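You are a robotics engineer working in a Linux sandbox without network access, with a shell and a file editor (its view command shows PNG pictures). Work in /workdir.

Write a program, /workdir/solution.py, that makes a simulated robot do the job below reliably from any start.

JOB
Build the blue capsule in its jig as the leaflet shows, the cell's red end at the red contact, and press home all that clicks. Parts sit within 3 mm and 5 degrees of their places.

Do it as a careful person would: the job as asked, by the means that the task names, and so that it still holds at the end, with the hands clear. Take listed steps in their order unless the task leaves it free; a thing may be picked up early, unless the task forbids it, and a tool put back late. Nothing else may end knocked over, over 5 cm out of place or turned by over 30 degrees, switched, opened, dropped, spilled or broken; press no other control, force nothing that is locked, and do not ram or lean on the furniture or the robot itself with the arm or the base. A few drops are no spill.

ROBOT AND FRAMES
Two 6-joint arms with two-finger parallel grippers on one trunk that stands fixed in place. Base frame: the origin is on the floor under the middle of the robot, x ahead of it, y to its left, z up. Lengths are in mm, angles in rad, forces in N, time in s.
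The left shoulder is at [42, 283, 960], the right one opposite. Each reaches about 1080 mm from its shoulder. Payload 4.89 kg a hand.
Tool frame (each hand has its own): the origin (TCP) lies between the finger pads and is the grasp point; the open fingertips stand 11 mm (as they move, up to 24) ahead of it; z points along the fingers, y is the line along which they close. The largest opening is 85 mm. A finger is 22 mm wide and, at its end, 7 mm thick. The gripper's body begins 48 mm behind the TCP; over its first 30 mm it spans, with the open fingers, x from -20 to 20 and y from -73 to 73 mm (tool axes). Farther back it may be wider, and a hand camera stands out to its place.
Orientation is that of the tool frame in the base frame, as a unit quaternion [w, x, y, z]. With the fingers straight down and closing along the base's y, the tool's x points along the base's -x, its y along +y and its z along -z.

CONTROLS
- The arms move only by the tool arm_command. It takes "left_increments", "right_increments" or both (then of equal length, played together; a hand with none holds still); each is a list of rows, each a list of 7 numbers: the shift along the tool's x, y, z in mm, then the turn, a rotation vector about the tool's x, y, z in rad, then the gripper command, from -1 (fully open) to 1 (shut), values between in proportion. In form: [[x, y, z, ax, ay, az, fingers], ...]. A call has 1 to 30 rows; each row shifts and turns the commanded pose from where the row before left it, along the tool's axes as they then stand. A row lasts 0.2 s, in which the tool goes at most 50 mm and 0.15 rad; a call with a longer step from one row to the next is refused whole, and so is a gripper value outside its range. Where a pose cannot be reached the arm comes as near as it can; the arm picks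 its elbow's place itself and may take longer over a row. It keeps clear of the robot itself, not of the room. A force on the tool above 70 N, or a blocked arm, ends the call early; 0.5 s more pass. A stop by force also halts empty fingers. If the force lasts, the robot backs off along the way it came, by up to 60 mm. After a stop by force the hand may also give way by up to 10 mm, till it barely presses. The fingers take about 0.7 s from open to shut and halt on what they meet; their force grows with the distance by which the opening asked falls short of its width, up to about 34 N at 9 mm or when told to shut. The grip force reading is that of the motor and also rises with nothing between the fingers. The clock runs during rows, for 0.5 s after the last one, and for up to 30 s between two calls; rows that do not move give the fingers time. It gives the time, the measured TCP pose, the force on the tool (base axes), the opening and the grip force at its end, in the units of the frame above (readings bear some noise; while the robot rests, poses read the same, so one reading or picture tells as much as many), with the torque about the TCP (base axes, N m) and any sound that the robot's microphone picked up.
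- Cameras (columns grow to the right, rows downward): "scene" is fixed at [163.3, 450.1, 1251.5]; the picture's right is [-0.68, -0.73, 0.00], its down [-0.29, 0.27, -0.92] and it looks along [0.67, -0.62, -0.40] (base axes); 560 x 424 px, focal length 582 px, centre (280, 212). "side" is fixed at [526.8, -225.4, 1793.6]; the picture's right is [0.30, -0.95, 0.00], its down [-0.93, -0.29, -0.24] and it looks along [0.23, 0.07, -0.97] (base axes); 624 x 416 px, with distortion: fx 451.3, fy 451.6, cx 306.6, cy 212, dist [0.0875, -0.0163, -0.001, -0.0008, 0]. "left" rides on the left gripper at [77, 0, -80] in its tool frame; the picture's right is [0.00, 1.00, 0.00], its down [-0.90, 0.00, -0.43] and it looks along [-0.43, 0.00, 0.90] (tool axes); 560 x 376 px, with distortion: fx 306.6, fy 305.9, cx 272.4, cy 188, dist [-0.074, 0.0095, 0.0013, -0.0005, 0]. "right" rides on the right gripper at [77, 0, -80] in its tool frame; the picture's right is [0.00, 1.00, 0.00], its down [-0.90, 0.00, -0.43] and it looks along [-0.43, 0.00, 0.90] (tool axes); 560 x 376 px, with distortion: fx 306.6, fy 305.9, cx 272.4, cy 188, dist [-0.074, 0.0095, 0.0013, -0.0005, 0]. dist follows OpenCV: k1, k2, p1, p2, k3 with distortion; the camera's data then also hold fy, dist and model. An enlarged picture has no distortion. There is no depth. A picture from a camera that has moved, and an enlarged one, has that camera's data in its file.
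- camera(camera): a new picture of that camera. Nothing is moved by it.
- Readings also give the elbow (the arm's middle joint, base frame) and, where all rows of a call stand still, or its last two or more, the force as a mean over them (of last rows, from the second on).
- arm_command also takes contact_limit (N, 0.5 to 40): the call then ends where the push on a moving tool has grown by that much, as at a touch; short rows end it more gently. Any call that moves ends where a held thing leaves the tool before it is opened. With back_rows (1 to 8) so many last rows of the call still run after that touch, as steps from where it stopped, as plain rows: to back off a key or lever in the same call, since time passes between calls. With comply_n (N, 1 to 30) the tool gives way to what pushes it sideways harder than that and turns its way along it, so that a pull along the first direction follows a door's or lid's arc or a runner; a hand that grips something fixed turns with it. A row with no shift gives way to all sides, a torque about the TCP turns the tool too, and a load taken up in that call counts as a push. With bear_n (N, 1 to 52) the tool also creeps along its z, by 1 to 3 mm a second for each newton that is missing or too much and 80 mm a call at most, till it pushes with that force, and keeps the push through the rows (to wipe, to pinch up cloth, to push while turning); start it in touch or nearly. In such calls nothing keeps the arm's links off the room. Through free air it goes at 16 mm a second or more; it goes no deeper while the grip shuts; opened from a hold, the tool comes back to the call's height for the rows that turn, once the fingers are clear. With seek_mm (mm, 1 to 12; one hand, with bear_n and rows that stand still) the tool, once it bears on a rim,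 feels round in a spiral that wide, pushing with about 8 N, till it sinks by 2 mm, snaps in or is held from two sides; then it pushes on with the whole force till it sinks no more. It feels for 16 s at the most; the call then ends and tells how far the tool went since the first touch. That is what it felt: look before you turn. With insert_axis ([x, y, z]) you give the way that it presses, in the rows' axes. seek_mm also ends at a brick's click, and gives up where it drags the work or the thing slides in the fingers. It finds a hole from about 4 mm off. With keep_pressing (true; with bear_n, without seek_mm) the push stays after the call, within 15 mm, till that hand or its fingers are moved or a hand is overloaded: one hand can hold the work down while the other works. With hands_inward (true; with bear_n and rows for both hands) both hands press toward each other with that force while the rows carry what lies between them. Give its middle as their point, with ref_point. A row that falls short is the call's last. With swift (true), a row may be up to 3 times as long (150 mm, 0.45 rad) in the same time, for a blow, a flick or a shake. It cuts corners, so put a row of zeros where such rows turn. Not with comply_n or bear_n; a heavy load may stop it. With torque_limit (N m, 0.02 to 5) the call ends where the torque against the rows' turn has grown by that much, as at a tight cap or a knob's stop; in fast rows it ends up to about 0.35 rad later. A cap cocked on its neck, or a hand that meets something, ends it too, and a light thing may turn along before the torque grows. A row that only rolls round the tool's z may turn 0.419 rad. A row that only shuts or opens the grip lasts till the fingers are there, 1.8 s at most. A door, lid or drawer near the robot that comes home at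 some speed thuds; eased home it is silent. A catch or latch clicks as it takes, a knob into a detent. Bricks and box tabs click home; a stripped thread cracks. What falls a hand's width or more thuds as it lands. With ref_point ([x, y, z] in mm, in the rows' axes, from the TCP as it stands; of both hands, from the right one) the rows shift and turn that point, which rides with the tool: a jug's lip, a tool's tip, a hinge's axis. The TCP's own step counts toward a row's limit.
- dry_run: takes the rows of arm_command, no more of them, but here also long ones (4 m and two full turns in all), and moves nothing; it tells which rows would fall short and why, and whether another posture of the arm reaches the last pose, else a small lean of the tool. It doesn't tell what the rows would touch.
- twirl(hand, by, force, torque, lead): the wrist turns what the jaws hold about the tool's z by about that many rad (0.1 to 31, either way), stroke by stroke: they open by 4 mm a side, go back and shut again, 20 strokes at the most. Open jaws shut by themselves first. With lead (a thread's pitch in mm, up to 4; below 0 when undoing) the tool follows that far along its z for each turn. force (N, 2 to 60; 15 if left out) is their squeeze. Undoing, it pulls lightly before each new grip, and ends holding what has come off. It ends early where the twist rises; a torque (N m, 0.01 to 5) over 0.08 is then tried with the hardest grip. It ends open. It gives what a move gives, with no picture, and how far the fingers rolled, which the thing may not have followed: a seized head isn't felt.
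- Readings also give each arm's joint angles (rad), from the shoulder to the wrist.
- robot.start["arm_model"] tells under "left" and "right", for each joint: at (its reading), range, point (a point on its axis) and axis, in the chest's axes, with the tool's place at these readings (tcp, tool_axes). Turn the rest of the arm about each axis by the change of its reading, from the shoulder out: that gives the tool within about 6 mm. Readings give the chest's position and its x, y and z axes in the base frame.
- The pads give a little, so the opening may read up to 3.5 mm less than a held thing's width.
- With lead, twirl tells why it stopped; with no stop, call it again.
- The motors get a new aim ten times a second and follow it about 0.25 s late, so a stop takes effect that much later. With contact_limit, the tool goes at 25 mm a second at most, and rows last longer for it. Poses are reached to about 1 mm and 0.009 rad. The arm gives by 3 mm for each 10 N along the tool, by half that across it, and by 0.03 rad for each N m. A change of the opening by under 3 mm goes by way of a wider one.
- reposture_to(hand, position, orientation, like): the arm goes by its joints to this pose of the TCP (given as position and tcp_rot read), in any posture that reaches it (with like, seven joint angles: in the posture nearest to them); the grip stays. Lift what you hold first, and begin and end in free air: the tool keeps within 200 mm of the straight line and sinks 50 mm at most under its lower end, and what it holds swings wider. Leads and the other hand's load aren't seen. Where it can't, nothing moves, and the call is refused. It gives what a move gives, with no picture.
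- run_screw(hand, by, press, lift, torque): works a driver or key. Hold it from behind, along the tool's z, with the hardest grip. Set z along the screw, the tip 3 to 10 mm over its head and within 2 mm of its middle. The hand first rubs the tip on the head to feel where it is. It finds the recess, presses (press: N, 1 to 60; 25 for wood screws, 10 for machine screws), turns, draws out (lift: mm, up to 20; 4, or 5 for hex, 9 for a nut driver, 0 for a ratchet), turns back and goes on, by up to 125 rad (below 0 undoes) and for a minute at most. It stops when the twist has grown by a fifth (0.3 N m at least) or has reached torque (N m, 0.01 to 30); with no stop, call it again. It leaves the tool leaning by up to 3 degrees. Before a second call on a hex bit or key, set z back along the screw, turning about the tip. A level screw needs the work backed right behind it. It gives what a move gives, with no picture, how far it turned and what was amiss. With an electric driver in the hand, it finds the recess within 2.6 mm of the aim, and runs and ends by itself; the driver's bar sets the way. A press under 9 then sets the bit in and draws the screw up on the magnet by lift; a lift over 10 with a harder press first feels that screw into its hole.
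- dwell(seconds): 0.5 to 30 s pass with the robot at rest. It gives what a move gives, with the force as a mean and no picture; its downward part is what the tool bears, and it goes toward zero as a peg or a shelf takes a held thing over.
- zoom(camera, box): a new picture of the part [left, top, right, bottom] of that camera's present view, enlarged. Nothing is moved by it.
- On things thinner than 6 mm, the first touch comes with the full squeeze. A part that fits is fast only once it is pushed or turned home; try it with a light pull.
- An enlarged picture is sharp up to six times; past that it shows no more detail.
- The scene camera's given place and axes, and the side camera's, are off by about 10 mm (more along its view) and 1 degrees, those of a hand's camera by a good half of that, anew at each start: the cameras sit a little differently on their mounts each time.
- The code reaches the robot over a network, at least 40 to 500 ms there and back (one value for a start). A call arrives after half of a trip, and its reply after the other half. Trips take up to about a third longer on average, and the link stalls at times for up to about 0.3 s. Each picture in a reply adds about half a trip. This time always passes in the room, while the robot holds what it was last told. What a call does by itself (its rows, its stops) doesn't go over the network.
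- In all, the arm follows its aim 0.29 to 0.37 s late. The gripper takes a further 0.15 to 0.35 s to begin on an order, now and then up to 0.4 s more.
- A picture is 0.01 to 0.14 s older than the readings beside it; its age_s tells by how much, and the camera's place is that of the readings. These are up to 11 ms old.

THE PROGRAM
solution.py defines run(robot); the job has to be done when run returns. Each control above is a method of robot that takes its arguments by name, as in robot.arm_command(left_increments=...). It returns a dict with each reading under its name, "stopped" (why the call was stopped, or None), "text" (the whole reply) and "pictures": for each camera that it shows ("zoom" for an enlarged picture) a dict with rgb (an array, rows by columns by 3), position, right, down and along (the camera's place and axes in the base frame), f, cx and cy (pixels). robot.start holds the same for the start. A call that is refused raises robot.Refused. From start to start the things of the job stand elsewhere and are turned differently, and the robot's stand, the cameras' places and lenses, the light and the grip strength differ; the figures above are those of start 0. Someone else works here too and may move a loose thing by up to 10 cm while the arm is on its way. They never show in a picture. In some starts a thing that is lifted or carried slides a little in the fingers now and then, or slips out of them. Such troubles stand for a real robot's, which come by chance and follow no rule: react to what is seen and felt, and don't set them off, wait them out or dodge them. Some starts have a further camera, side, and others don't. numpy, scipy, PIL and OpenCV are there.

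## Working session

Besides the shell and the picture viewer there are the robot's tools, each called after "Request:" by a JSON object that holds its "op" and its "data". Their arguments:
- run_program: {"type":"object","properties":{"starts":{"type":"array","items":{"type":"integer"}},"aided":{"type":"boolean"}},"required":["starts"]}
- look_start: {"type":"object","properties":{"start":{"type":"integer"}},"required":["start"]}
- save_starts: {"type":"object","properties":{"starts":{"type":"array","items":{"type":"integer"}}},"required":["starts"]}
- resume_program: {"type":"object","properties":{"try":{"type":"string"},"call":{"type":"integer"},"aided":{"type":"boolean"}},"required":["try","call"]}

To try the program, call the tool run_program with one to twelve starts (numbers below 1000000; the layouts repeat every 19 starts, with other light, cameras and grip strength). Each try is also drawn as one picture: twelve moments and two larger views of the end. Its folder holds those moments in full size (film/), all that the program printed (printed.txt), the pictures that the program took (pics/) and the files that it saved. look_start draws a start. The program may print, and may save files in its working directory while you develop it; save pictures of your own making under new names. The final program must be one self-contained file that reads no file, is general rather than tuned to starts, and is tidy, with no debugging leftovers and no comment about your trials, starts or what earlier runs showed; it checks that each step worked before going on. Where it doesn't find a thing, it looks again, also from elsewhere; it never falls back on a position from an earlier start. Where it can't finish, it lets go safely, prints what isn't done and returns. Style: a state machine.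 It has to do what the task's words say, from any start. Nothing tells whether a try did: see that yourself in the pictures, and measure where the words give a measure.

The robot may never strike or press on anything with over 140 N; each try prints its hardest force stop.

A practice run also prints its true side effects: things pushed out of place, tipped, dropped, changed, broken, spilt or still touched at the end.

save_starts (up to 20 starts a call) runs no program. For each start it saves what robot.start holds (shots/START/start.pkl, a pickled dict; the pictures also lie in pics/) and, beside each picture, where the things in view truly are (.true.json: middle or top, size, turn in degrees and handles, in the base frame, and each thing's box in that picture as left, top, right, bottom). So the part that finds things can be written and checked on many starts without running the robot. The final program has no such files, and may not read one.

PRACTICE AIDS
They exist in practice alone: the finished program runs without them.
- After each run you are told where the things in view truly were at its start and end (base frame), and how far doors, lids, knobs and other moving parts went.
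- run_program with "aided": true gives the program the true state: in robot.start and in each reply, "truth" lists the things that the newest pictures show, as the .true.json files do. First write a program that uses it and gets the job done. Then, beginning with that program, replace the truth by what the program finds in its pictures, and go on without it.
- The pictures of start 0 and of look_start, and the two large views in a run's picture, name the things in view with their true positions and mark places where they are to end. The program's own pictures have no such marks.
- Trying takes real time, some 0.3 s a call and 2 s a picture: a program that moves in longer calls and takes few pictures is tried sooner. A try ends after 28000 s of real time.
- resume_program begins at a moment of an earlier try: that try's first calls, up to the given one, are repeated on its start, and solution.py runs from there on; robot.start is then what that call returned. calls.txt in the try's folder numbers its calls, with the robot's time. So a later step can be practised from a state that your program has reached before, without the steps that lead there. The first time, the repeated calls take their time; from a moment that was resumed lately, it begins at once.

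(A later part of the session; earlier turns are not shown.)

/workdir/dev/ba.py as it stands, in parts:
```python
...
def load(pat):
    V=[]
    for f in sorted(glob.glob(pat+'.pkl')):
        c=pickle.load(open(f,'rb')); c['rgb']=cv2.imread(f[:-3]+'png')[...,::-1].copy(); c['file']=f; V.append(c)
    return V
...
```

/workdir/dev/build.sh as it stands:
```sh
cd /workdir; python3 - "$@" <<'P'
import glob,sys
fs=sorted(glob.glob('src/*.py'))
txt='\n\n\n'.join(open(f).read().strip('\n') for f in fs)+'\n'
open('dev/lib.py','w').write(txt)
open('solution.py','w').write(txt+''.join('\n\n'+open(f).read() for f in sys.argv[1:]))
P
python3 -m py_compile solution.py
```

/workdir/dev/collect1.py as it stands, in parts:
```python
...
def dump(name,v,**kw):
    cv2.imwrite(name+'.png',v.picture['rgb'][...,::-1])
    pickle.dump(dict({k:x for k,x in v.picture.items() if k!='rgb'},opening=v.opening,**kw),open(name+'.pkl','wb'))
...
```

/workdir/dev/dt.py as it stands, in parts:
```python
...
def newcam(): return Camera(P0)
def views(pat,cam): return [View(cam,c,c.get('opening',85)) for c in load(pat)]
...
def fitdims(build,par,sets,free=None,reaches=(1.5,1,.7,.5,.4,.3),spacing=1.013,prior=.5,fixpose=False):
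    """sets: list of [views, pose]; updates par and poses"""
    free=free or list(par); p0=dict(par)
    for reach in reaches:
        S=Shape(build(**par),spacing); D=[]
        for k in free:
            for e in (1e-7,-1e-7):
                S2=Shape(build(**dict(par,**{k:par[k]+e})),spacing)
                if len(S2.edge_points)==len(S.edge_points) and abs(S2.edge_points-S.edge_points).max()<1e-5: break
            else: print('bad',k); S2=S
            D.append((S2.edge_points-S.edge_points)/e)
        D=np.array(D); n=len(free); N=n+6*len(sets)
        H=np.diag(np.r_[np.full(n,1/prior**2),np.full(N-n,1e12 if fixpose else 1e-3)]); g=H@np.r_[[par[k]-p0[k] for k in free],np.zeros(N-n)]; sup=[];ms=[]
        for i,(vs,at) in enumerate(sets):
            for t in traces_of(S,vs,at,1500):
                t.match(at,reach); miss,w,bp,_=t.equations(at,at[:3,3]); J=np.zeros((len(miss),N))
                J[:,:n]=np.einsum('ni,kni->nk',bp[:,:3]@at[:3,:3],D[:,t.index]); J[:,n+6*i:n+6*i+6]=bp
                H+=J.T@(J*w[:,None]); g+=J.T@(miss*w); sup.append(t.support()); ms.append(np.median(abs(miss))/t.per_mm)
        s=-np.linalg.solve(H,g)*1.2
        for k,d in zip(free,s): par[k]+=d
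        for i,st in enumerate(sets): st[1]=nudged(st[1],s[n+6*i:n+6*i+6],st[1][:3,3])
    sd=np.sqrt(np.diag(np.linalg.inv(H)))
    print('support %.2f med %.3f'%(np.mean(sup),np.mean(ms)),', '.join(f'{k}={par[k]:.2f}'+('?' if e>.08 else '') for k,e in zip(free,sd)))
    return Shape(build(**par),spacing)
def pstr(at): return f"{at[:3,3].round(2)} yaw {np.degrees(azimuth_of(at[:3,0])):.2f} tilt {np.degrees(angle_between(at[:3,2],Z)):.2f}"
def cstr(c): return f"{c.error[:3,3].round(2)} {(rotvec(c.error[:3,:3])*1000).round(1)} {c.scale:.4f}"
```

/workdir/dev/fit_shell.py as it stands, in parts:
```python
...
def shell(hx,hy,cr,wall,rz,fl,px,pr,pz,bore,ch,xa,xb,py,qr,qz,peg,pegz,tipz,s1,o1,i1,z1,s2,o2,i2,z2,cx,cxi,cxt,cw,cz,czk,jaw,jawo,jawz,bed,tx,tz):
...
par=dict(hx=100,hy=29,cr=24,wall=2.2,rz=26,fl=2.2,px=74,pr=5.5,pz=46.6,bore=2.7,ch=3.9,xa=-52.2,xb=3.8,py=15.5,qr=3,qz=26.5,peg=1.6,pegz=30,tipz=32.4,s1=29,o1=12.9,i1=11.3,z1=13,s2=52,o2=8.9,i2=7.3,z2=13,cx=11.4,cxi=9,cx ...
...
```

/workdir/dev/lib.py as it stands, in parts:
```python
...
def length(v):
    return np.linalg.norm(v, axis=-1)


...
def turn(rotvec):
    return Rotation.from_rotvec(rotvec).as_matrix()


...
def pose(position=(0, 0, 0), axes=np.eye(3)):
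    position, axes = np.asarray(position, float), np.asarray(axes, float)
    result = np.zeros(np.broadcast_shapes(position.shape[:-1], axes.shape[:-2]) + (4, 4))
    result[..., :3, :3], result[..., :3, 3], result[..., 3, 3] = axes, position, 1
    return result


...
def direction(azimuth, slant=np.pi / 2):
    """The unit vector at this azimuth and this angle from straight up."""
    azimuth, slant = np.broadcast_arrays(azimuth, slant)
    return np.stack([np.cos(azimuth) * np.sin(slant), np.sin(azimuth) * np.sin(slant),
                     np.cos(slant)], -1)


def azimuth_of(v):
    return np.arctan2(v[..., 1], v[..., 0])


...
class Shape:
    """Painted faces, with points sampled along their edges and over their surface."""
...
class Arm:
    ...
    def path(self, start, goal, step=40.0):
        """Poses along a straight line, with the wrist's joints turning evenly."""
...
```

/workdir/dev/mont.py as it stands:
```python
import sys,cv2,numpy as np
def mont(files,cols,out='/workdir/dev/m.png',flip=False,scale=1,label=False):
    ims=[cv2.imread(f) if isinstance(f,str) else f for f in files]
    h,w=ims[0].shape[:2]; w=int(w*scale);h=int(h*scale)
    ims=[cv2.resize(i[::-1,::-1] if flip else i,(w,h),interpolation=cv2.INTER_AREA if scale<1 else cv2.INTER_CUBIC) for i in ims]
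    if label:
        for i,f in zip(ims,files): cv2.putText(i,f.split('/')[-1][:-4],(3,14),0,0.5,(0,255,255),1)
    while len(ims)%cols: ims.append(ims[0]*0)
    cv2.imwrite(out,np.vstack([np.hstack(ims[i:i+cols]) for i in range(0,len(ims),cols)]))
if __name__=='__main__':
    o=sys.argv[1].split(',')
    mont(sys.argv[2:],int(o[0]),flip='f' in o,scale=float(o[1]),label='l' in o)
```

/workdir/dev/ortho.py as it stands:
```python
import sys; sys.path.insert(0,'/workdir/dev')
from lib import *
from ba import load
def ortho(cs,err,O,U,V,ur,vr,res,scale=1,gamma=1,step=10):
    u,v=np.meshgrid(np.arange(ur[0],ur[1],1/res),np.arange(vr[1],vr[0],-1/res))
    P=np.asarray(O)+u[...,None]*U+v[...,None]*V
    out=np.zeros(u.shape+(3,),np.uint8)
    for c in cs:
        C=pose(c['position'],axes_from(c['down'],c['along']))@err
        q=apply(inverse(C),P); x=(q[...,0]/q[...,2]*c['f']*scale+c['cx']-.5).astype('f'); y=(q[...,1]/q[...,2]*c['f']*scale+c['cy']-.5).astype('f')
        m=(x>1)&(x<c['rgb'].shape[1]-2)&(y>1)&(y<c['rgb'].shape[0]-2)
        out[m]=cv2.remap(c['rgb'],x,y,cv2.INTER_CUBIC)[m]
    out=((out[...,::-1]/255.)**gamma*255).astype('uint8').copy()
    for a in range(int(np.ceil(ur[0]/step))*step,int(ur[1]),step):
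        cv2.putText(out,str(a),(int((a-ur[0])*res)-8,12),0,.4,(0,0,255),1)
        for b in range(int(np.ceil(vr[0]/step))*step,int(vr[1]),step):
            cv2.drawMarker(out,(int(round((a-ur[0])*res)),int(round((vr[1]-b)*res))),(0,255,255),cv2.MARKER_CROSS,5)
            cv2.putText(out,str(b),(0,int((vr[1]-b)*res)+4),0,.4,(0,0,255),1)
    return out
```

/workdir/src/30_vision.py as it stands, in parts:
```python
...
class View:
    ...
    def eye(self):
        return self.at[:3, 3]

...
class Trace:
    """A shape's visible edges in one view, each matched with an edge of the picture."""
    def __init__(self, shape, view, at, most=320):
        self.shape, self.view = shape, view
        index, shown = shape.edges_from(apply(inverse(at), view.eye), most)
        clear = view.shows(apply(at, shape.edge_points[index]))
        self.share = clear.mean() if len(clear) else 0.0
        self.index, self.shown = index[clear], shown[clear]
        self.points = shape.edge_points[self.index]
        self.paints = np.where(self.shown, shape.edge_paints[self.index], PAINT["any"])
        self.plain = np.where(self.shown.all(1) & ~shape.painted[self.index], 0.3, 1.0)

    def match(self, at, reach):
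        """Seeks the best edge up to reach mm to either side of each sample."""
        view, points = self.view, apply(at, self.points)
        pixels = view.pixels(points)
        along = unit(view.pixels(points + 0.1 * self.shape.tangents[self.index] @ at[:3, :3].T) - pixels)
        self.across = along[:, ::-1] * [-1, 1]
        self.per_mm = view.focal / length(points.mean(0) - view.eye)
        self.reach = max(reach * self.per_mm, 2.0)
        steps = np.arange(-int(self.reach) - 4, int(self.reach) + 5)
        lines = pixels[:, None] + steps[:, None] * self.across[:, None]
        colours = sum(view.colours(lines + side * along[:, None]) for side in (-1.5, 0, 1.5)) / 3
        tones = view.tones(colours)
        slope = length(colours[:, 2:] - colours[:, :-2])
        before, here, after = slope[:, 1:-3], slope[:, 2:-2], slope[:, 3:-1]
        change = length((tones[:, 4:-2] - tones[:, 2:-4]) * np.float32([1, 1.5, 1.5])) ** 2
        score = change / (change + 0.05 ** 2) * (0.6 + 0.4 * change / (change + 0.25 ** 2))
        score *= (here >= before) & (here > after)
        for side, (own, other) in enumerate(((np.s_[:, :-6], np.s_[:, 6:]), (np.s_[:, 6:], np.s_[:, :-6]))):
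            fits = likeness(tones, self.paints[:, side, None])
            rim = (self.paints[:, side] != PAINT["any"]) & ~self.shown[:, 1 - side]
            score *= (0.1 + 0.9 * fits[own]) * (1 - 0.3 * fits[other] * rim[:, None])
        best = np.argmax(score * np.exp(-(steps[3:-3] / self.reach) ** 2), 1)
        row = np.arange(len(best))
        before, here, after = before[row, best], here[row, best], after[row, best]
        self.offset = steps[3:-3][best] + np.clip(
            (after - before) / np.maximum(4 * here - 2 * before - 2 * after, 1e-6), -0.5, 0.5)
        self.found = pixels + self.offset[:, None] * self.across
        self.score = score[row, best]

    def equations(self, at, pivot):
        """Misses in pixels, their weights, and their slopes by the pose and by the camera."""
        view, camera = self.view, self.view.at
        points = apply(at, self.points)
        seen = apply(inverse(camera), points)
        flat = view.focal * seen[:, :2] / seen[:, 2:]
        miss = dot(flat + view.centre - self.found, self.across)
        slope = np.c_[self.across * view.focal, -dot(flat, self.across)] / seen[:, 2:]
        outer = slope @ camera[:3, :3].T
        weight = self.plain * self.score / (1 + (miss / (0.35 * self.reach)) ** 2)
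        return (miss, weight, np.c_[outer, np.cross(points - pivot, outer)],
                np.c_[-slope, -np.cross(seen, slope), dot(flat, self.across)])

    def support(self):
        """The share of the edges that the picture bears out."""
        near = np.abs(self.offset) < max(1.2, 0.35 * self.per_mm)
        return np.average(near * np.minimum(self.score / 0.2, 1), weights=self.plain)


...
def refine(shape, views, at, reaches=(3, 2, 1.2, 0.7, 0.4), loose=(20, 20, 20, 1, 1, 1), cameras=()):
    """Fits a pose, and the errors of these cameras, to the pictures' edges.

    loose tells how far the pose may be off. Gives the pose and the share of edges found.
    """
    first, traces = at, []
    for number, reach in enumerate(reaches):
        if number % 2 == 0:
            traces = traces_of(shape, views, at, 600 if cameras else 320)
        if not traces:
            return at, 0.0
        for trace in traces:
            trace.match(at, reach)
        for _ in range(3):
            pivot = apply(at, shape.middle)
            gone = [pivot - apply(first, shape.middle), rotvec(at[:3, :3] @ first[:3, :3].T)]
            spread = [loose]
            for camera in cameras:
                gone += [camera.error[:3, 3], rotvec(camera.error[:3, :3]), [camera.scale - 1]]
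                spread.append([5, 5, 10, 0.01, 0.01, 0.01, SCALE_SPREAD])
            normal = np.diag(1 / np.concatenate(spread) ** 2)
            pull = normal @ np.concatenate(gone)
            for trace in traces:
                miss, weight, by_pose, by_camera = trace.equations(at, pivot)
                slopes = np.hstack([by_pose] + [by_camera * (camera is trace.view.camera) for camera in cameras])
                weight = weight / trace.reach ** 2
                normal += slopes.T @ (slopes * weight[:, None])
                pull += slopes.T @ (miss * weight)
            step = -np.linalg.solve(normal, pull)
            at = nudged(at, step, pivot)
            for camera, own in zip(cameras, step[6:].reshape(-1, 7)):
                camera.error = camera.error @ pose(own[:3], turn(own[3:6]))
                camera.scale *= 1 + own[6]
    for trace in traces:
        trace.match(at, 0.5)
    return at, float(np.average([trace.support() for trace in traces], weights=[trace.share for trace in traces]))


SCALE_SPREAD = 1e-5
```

View /workdir/dev/m.png

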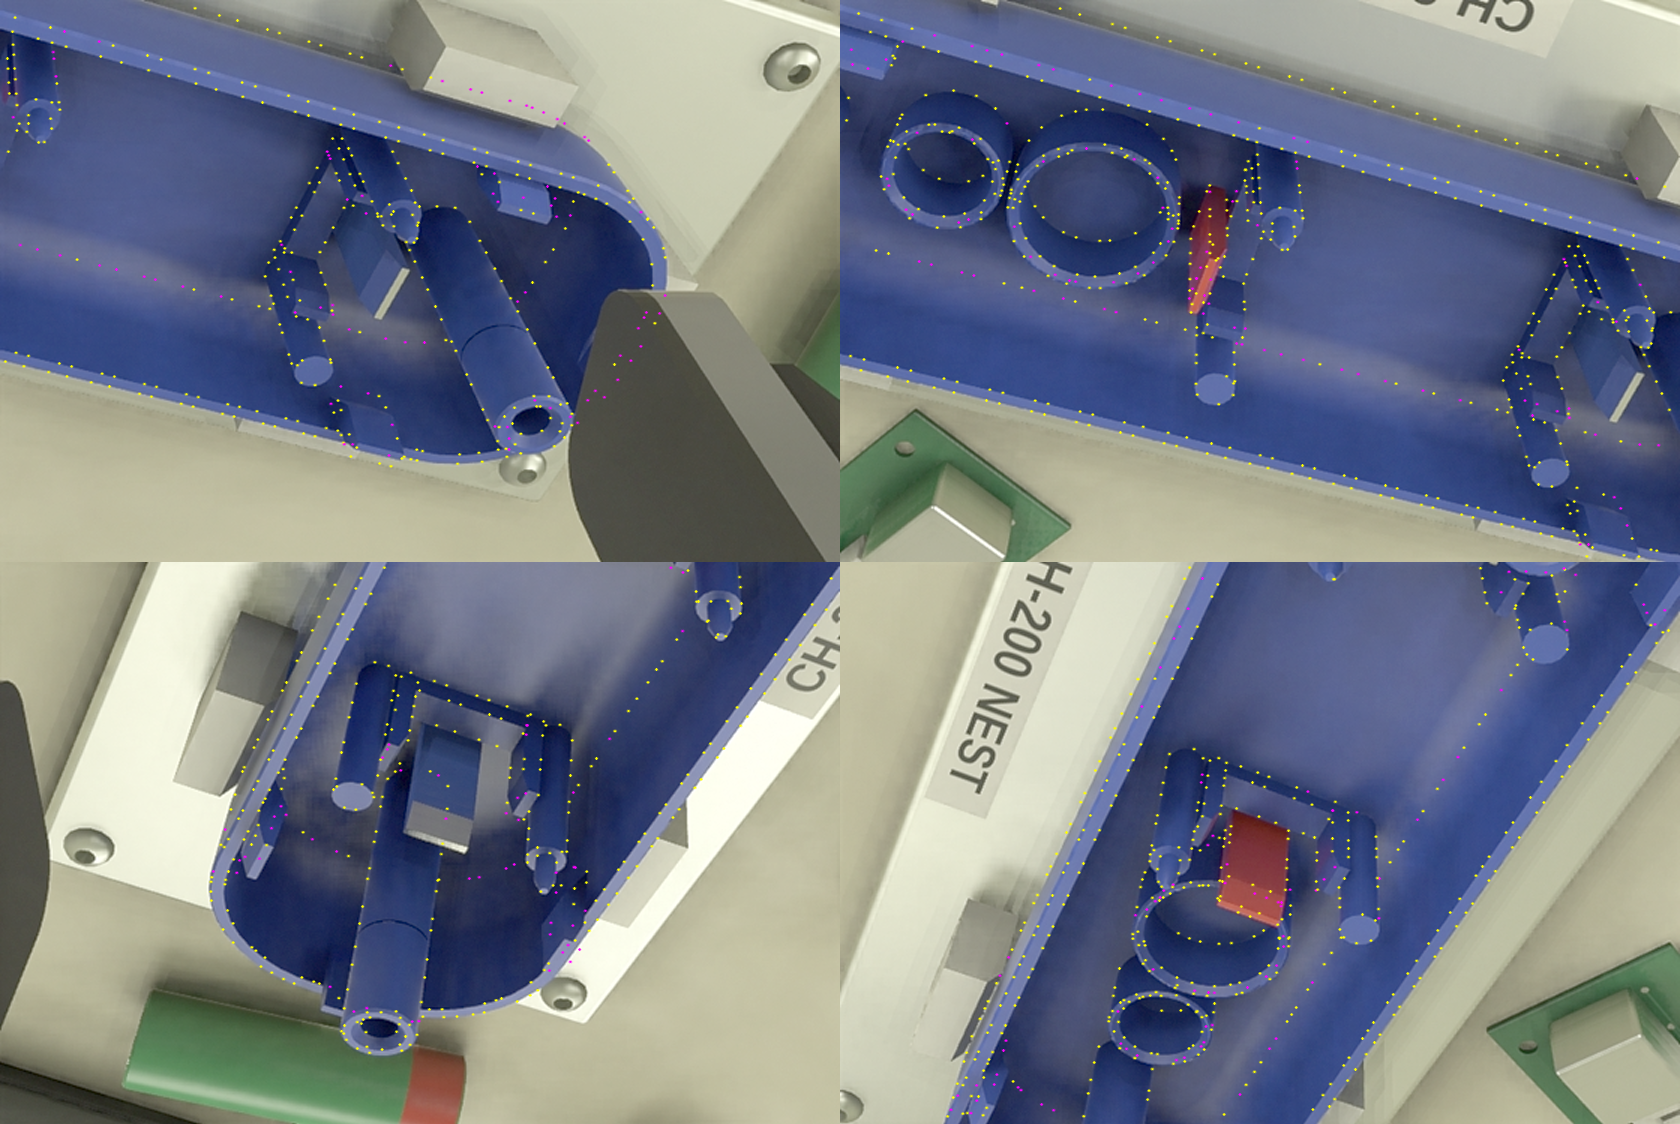

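```bash
cd /workdir; cat > dev/t1.py <<'E'
from fit_shell import *
par.update(hx=100.00, hy=28.9, cr=23.65, wall=2.14, fl=2.89, px=74.21, pr=5.49, pz=47.06, bore=2.69, ch=3.88, xa=-52.11, xb=4.04, py=15.44, qr=2.97, qz=27.06, peg=1.55, pegz=30.76, tipz=32.57, s1=28.68, o1=13.02, i1=11.41, z1=13.80, s2=52.16, o2=9.06, i2=7.40, z2=13.82, cx=11.59, cxi=8.78, cxt=10.31, cw=5.01, cz=24.17, czk=20.29, jaw=9.47, jawo=12.26, jawz=18.92, bed=5.89, tx=66.32, tz=31.56)
S=Shape(shell(**par))
cam=newcam(); cam.error=pose([-4.8,-3.44,4.9],turn([-.0058,.0121,-.0088]))
at=pose([808.57,-144.93,747.82],turn(-Z*np.pi/2))
for v in views('runs/008_start0/lower*',cam)+views('runs/008_start0/calr*',cam):
    t=Trace(S,v,at,1500); c0=v.centre.copy()
    for r in (1,.7,.5,.4,.3,.3):
        t.match(at,r); m,w,_,_=t.equations(at,at[:3,3]); A=t.across
        v.centre=v.centre-np.linalg.solve(A.T@(A*w[:,None]),A.T@(m*w))
    d=(v.centre-c0)/t.per_mm
    print(v.picture['file'][-12:-4],'shift mm',d.round(2),'world',(v.at[:3,:2]@d).round(2),'med',(np.median(abs(m))/t.per_mm).round(3),'sup %.2f'%t.support(),'off',((v.size/2-c0)/v.focal).round(2),'ppm %.1f'%t.per_mm)
E
python3 dev/t1.py
```

```text
ll_r4_00 shift mm [-0.06 -0.09] world [-0.09  0.03 -0.04] med 0.11 sup 0.89 off [ 0.22 -0.39] ppm 3.3
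ll_r4_01 shift mm [-0.08 -0.12] world [-0.13  0.04 -0.05] med 0.121 sup 0.88 off [-0.   -0.41] ppm 3.8
ll_r4_02 shift mm [-0.07 -0.1 ] world [-0.1   0.03 -0.04] med 0.096 sup 0.86 off [-0.19 -0.16] ppm 4.2
ll_r4_10 shift mm [-0.07  0.05] world [ 0.06 -0.05  0.02] med 0.167 sup 0.79 off [0.29 0.23] ppm 4.1
ll_r4_11 shift mm [-0.03  0.01] world [ 0.02 -0.03  0.  ] med 0.152 sup 0.88 off [0.   0.16] ppm 4.3
ll_r4_12 shift mm [-0.03 -0.01] world [-0.   -0.03 -0.01] med 0.146 sup 0.85 off [-0.32  0.07] ppm 4.1
ll_r4_20 shift mm [ 0.28 -0.01] world [-0.11  0.25 -0.03] med 0.124 sup 0.77 off [0.21 0.05] ppm 4.4
ll_r4_21 shift mm [0.33 0.01] world [-0.13  0.3  -0.02] med 0.149 sup 0.78 off [-0.    0.01] ppm 4.4
ll_r4_22 shift mm [ 0.33 -0.03] world [-0.13  0.29 -0.06] med 0.165 sup 0.78 off [-0.26 -0.05] ppm 4.2
ll_r4_30 shift mm [ 0.26 -0.36] world [-0.32 -0.07 -0.3 ] med 0.157 sup 0.84 off [0.07 0.09] ppm 5.0
ll_r4_31 shift mm [ 0.25 -0.34] world [-0.31 -0.06 -0.28] med 0.173 sup 0.83 off [0. 0.] ppm 4.3
ll_r4_32 shift mm [ 0.25 -0.49] world [-0.34 -0.12 -0.42] med 0.221 sup 0.77 off [-0.12 -0.16] ppm 3.3
ll_r4_40 shift mm [-0.14  0.05] world [0.11 0.1  0.03] med 0.116 sup 0.87 off [-0.11  0.34] ppm 4.2
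ll_r4_41 shift mm [-0.14 -0.02] world [ 0.13  0.05 -0.01] med 0.147 sup 0.89 off [0.   0.15] ppm 4.2
ll_r4_42 shift mm [-0.13 -0.02] world [ 0.13  0.04 -0.01] med 0.156 sup 0.86 off [ 0.16 -0.11] ppm 4.1
ll_r4_50 shift mm [ 0.02 -0.08] world [ 0.05 -0.05 -0.03] med 0.138 sup 0.84 off [-0.29  0.12] ppm 4.2
ll_r4_51 shift mm [ 0.   -0.01] world [ 0.01 -0.01 -0.  ] med 0.12 sup 0.86 off [-0.  0.] ppm 4.3
ll_r4_52 shift mm [-0.01  0.02] world [-0.02  0.02  0.01] med 0.13 sup 0.83 off [ 0.3  -0.12] ppm 4.1
ll_r4_60 shift mm [-0.18 -0.17] world [ 0.14  0.16 -0.11] med 0.137 sup 0.85 off [-0.34 -0.  ] ppm 4.0
ll_r4_61 shift mm [-0.11 -0.03] world [ 0.02  0.1  -0.05] med 0.13 sup 0.86 off [-0. -0.] ppm 4.2
ll_r4_62 shift mm [-0.1  0. ] world [-0.01  0.09 -0.04] med 0.117 sup 0.87 off [ 0.26 -0.  ] ppm 4.4
ll_r4_70 shift mm [-0.01  0.17] world [ 0.06 -0.14  0.09] med 0.153 sup 0.82 off [ 0.15 -0.12] ppm 4.2
ll_r4_71 shift mm [0.02 0.17] world [ 0.08 -0.12  0.09] med 0.131 sup 0.89 off [0.   0.15] ppm 4.1
ll_r4_72 shift mm [0.02 0.17] world [ 0.09 -0.12  0.09] med 0.109 sup 0.88 off [-0.11  0.35] ppm 4.2
ll_r4_80 shift mm [ 0.13 -0.  ] world [0.08 0.1  0.02] med 0.163 sup 0.80 off [ 0.29 -0.14] ppm 3.9
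ll_r4_81 shift mm [0.15 0.17] world [0.13 0.05 0.17] med 0.139 sup 0.80 off [-0.  0.] ppm 4.3
ll_r4_82 shift mm [0.18 0.17] world [0.15 0.07 0.18] med 0.13 sup 0.81 off [-0.21  0.1 ] ppm 4.6
t0/calr0 shift mm [-0.08 -0.07] world [-0.06 -0.08 -0.03] med 0.215 sup 0.85 off [ 0.01 -0.  ] ppm 1.9
t0/calr1 shift mm [0.15 0.04] world [0.01 0.14 0.07] med 0.366 sup 0.74 off [0.   0.16] ppm 1.9
t0/calr2 shift mm [-0.04  0.02] world [-0.04 -0.01 -0.  ] med 0.246 sup 0.83 off [ 0.01 -0.21] ppm 1.9
t0/calr3 shift mm [-0.07  0.02] world [-0.06  0.05  0.01] med 0.273 sup 0.87 off [ 0.01 -0.23] ppm 1.8
t0/calr4 shift mm [ 0.17 -0.01] world [ 0.16 -0.07  0.  ] med 0.392 sup 0.79 off [ 0.48 -0.37] ppm 1.5
t0/calr5 shift mm [-0.03 -0.26] world [ 0.03 -0.25  0.05] med 0.306 sup 0.78 off [-0.   -0.26] ppm 1.8
t0/calr6 shift mm [-0.11 -0.18] world [0.21 0.04 0.03] med 0.295 sup 0.78 off [ 0.   -0.23] ppm 1.7
t0/calr7 shift mm [-0.02 -0.03] world [ 0.03  0.01 -0.01] med 0.205 sup 0.86 off [0. 0.] ppm 1.9
t0/calr8 shift mm [-0.38  0.06] world [ 0.09  0.37 -0.  ] med 0.415 sup 0.75 off [-0.41 -0.01] ppm 1.7
```

```bash
cd /workdir; for g in 1.0 1.6 2.2 3.0; do python3 - <<E
import re
s=open('src/30_vision.py').read()
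s=re.sub(r"        (light = .*\n        )?slope = length\((colours|light)\[:, 2:\] - (colours|light)\[:, :-2\]\)","        light = (colours / 255) ** $g\n        slope = length(light[:, 2:] - light[:, :-2])",s)
open('src/30_vision.py','w').write(s)
E
dev/build.sh; python3 dev/t1.py | grep -o 'med [0-9.]* sup [0-9.]*' | awk '{a+=$2;b+=$4}END{print a/NR,b/NR}'; done
python3 - <<'E'
import cv2
im=cv2.imread('/workdir/runs/008_start0/rubber_buffer_r0_00.png'); r=im[188,:,1].astype(int); import numpy as np
i=np.argmax(abs(np.diff(r))); print(r[i-8:i+9])
im=cv2.imread('/workdir/runs/008_start15/rubber_buffer_r0_00.png'); r=im[188,:,1].astype(int)
i=np.argmax(abs(np.diff(r))); print(r[i-8:i+9])
E
```

```text
0.180833 0.830556
0.159972 0.821111
0.160111 0.81
0.169167 0.796944
[128 128 128 128 128 126 126 135 116  45  43  48  49  49  48  49  51]
[ 65  65  65  65  66  66  52  41  68 143 137 134 136 136 135 138 139]
```

```bash
cd /workdir; python3 - <<'E'
s=open('src/30_vision.py').read()
s=s.replace("(colours / 255) ** 3.0","(colours / 255) ** 2")
s=s.replace("""        self.plain = np.where(self.shown.all(1) & ~shape.painted[self.index], 0.3, 1.0)
""","""        self.plain = np.where(self.shown.all(1) & ~shape.painted[self.index], 0.3, 1.0)
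        self.slip = np.zeros(2)
""")
s=s.replace("""        self.across = along[:, ::-1] * [-1, 1]
""","""        self.across = along[:, ::-1] * [-1, 1]
        pixels += self.slip
""")
s=s.replace('''        """Misses in pixels, their weights, and their slopes by the pose and by the camera."""''','''        """Misses in pixels, their weights, and their slopes by the pose and by the camera."""''')
s=s.replace("(1 + (miss / (0.35 * self.reach)) ** 2)","(1 + ((miss + self.across @ self.slip) / (0.35 * self.reach)) ** 2)")
s=s.replace("""                weight = weight / trace.reach ** 2
                normal += slopes.T @ (slopes * weight[:, None])
                pull += slopes.T @ (miss * weight)
            step = -np.linalg.solve(normal, pull)
""","""                # Each picture as a whole may slip a little, as the arm is not quite stiff.
                terms = np.c_[slopes, miss, trace.across]
                sums = terms.T @ (terms * weight[:, None]) / trace.reach ** 2
                slips.append(np.linalg.solve(sums[-2:, -2:] + np.eye(2) / (VIEW_SLIP * trace.view.focal) ** 2,
                                             sums[-2:, :-2]))
                sums = sums[:-2, :-2] - sums[:-2, -2:] @ slips[-1]
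                normal += sums[:-1, :-1]
                pull += sums[:-1, -1]
            step = -np.linalg.solve(normal, pull)
            for trace, slip in zip(traces, slips):
                trace.slip = -slip @ np.r_[step, 1]
""")
s=s.replace("            pull = normal @ np.concatenate(gone)\n","            pull, slips = normal @ np.concatenate(gone), []\n")
s=s.replace("        if number % 2 == 0:\n","        if number % 2 == 0 and (number + 1 < len(reaches) or not traces):\n")
s=s.replace("SCALE_SPREAD = 1e-5","SCALE_SPREAD = 1e-5\nVIEW_SLIP = 0.0006")
open('src/30_vision.py','w').write(s)
s=open('dev/dt.py').read()
s=s.replace("""                t.match(at,reach); miss""","""                for r in ((.5,.4) if reach<.8 else ()):
                    t.match(at,r); m,w,_,_=t.equations(at,at[:3,3]); A=t.across; t.slip=-np.linalg.solve(A.T@(A*w[:,None])+np.eye(2)*4,A.T@(m*w))
                t.match(at,reach); miss""")
s=s.replace("H+=J.T@(J*w[:,None]); g+=J.T@(miss*w);","A=t.across; B=J.T@(A*w[:,None]); Ci=np.linalg.inv(A.T@(A*w[:,None])+np.eye(2)*4); H+=J.T@(J*w[:,None])-B@Ci@B.T; g+=J.T@(miss*w)-B@Ci@(A.T@(miss*w)); miss=miss+A@t.slip;")
open('dev/dt.py','w').write(s)
E
dev/build.sh; cat > dev/cal_all.py <<'E'
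from fit_shell import *
par.update(hx=100.00, hy=28.9, cr=23.65, wall=2.14, fl=2.89, px=74.21, pr=5.49, pz=47.06, bore=2.69, ch=3.88, xa=-52.11, xb=4.04, py=15.44, qr=2.97, qz=27.06, peg=1.55, pegz=30.76, tipz=32.57, s1=28.68, o1=13.02, i1=11.41, z1=13.80, s2=52.16, o2=9.06, i2=7.40, z2=13.82, cx=11.59, cxi=8.78, cxt=10.31, cw=5.01, cz=24.17, czk=20.29, jaw=9.47, jawo=12.26, jawz=18.92, bed=5.89, tx=66.32, tz=31.56)
S=Shape(shell(**par)); D={}
for d,J in (('008_start0',(808,-145)),('008_start8',(858,-95)),('008_start11',(808,-45)),('008_start15',(808,-245)),('008_start17',(808,-195)),('009_start18',(808,-95))):
    cams={h:newcam() for h in 'rl'}; V={h:views(f'runs/{d}/cal{h}*',cams[h]) for h in 'rl'}
    if d=='008_start0': V['r']+=views(f'runs/{d}/lower*',cams['r'])
    D[d]=[cams,V,{h:pose([*J,748],turn(-Z*np.pi/2)) for h in 'rl'}]
for it in range(3):
    for d,(cams,V,at) in D.items():
        for h in 'rl':
            if not V[h]: continue
            at[h],s=refine(S,V[h],at[h],(10,8,6,4,3,2,1.2,1,.7) if it==0 else (1,.7,.5),cameras=[cams[h]])
            if it==2:
                print(d,h,pstr(at[h]),'%.2f'%s,cstr(cams[h]),end=' | ')
                e=cams[h].error; lib.SCALE_SPREAD=.005; a2,s=refine(S,V[h],at[h],(.5,.5),cameras=[cams[h]]); print('%.4f'%cams[h].scale); lib.SCALE_SPREAD=1e-5; cams[h].error=e; cams[h].scale=1
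    if it<2:
        st=[[D['008_start0'][1]['r'][9:],D['008_start0'][2]['r']]]
        S=fitdims(shell,par,st,[k for k in par if k not in('rz',)],reaches=(.6,.5,.3,.3))
pickle.dump({d:(v[0],v[2]) for d,v in D.items()},open('dev/cal.pkl','wb'))
E
python3 dev/cal_all.py
```

```text
support 0.83 med 0.095 hx=100.03, hy=28.73, cr=23.66, wall=2.04, fl=2.87, px=74.21, pr=5.51, pz=47.01, bore=2.76, ch=3.91, xa=-52.13, xb=4.00, py=15.44, qr=2.95, qz=27.00, peg=1.57, pegz=30.65?, tipz=32.49, s1=28.61, o1=12.97, i1=11.43, z1=13.83, s2=52.09, o2=9.03, i2=7.44, z2=13.78, cx=11.46, cxi=8.84, cxt=10.31, cw=5.01, cz=24.00, czk=20.20?, jaw=9.42, jawo=12.35, jawz=18.05, bed=5.95, tx=66.50, tz=31.51
support 0.83 med 0.092 hx=99.98, hy=28.70, cr=23.70, wall=2.02, fl=2.88, px=74.18, pr=5.51, pz=46.99, bore=2.76, ch=3.92, xa=-52.10, xb=4.00, py=15.43, qr=2.95, qz=27.00, peg=1.56, pegz=30.67?, tipz=32.47, s1=28.59, o1=12.96, i1=11.42, z1=13.83, s2=52.08, o2=9.04, i2=7.43, z2=13.78, cx=11.46, cxi=8.84, cxt=10.30, cw=5.00, cz=23.99, czk=20.16?, jaw=9.42, jawo=12.36, jawz=18.02, bed=5.95, tx=66.57, tz=31.36
008_start0 r [ 808.55 -144.93  747.81] yaw -90.05 tilt 0.05 0.81 [-4.74 -3.18  5.04] [-4.7 11.7 -8.6] 1.0000 | 0.9998
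008_start8 r [858.7  -95.55 748.12] yaw -90.03 tilt 0.06 0.80 [-3.66 -0.24  5.91] [ 1.5  1.7 -1.5] 1.0000 | 0.9991
008_start8 l [857.72 -95.2  747.58] yaw -89.95 tilt 0.13 0.81 [-1.47 -0.32  4.54] [ 2.3 11.   0.3] 1.0000 | 0.9987
008_start11 r [808.12 -44.73 748.08] yaw -90.03 tilt 0.19 0.79 [ 2.52 -6.38 -1.33] [  1.4 -10.1  -8.2] 1.0000 | 0.9978
008_start11 l [808.36 -45.47 747.81] yaw -89.96 tilt 0.02 0.78 [ 0.77 -3.29 -6.68] [-4.9  1.2 -2.6] 1.0000 | 0.9976
008_start15 r [ 807.04 -245.44  747.55] yaw -90.04 tilt 0.02 0.80 [ 4.67 -0.87  4.33] [13.8 -2.  -0.6] 1.0000 | 1.0017
008_start15 l [ 807.59 -243.56  749.98] yaw -90.60 tilt 0.81 0.51 [-1.57 -5.12 -3.75] [-1.2 -8.   5.1] 1.0000 | 1.0041
008_start17 r [ 807.33 -194.31  747.93] yaw -90.00 tilt 0.04 0.80 [-0.19 -6.33 -1.64] [-0.9  1.  -0.3] 1.0000 | 1.0019
009_start18 r [808.45 -94.97 747.69] yaw -90.09 tilt 0.08 0.83 [-1.   -0.41 -1.98] [2.  0.1 0.5] 1.0000 | 0.9975
009_start18 l [807.83 -95.83 747.56] yaw -90.03 tilt 0.07 0.80 [ 0.78 -0.55 -4.8 ] [ 0.2  0.  11.9] 1.0000 | 0.9991
```

```bash
cd /workdir
python3 - <<'E'
import sys; sys.path.insert(0,'/workdir/dev')
from ortho import *
import pickle
C=pickle.load(open('dev/cal.pkl','rb'))
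def o(d,pat,z,ur,vr,res,side=False,step=5,g=.7,yaw=0):
    cs=load(f'runs/{d}/{pat}'); t=cs[0]['truth']; h=pat.split('_')[-2][0]; a=np.radians(t['yaw']+yaw)
    O=np.array([*t['centre'][:2],740+z])
    if side: a=azimuth_of(cs[0]['position']-O)+np.pi/2
    return ortho(cs,C[d][0][h].error,O,direction(a),Z if side else direction(a+np.pi/2),ur,vr,res,step=step,gamma=g)
r1=np.hstack([o('008_start8','logger_board_r1_00',1.6,(-40,40),(-23,23),10),o('008_start8','logger_board_r1_10',9.6,(-40,40),(-23,23),10)])
r2=np.hstack([o('008_start8','radio_module_l0_00',14,(-12.5,12.5),(-12.5,12.5),16),o('008_start17','radio_module_r2_00',16.5,(-12.5,12.5),(-12.5,12.5),16),o('008_start8','radio_module_l0_20',0,(-12.5,12.5),(-3,22),16,True),o('008_start11','beeper_module_r1_30',0,(-12.5,12.5),(-3,22),16,True)])
r3=np.hstack([o('008_start15','beeper_module_r3_80',0,(-12.5,12.5),(-3,27),16,True),o('008_start17','push_pin_r4_20',0,(-12.5,12.5),(-3,27),16,True),o('008_start17','rubber_bung_r5_30',0,(-12.5,12.5),(-3,27),16,True,g=.5),o('008_start15','rubber_bung_r4_00',8,(-12.5,12.5),(-15,15),16,g=.5)])
cv2.imwrite('dev/m.png',np.vstack([r1,r2,r3]))
E
```

```text
(no output)
```

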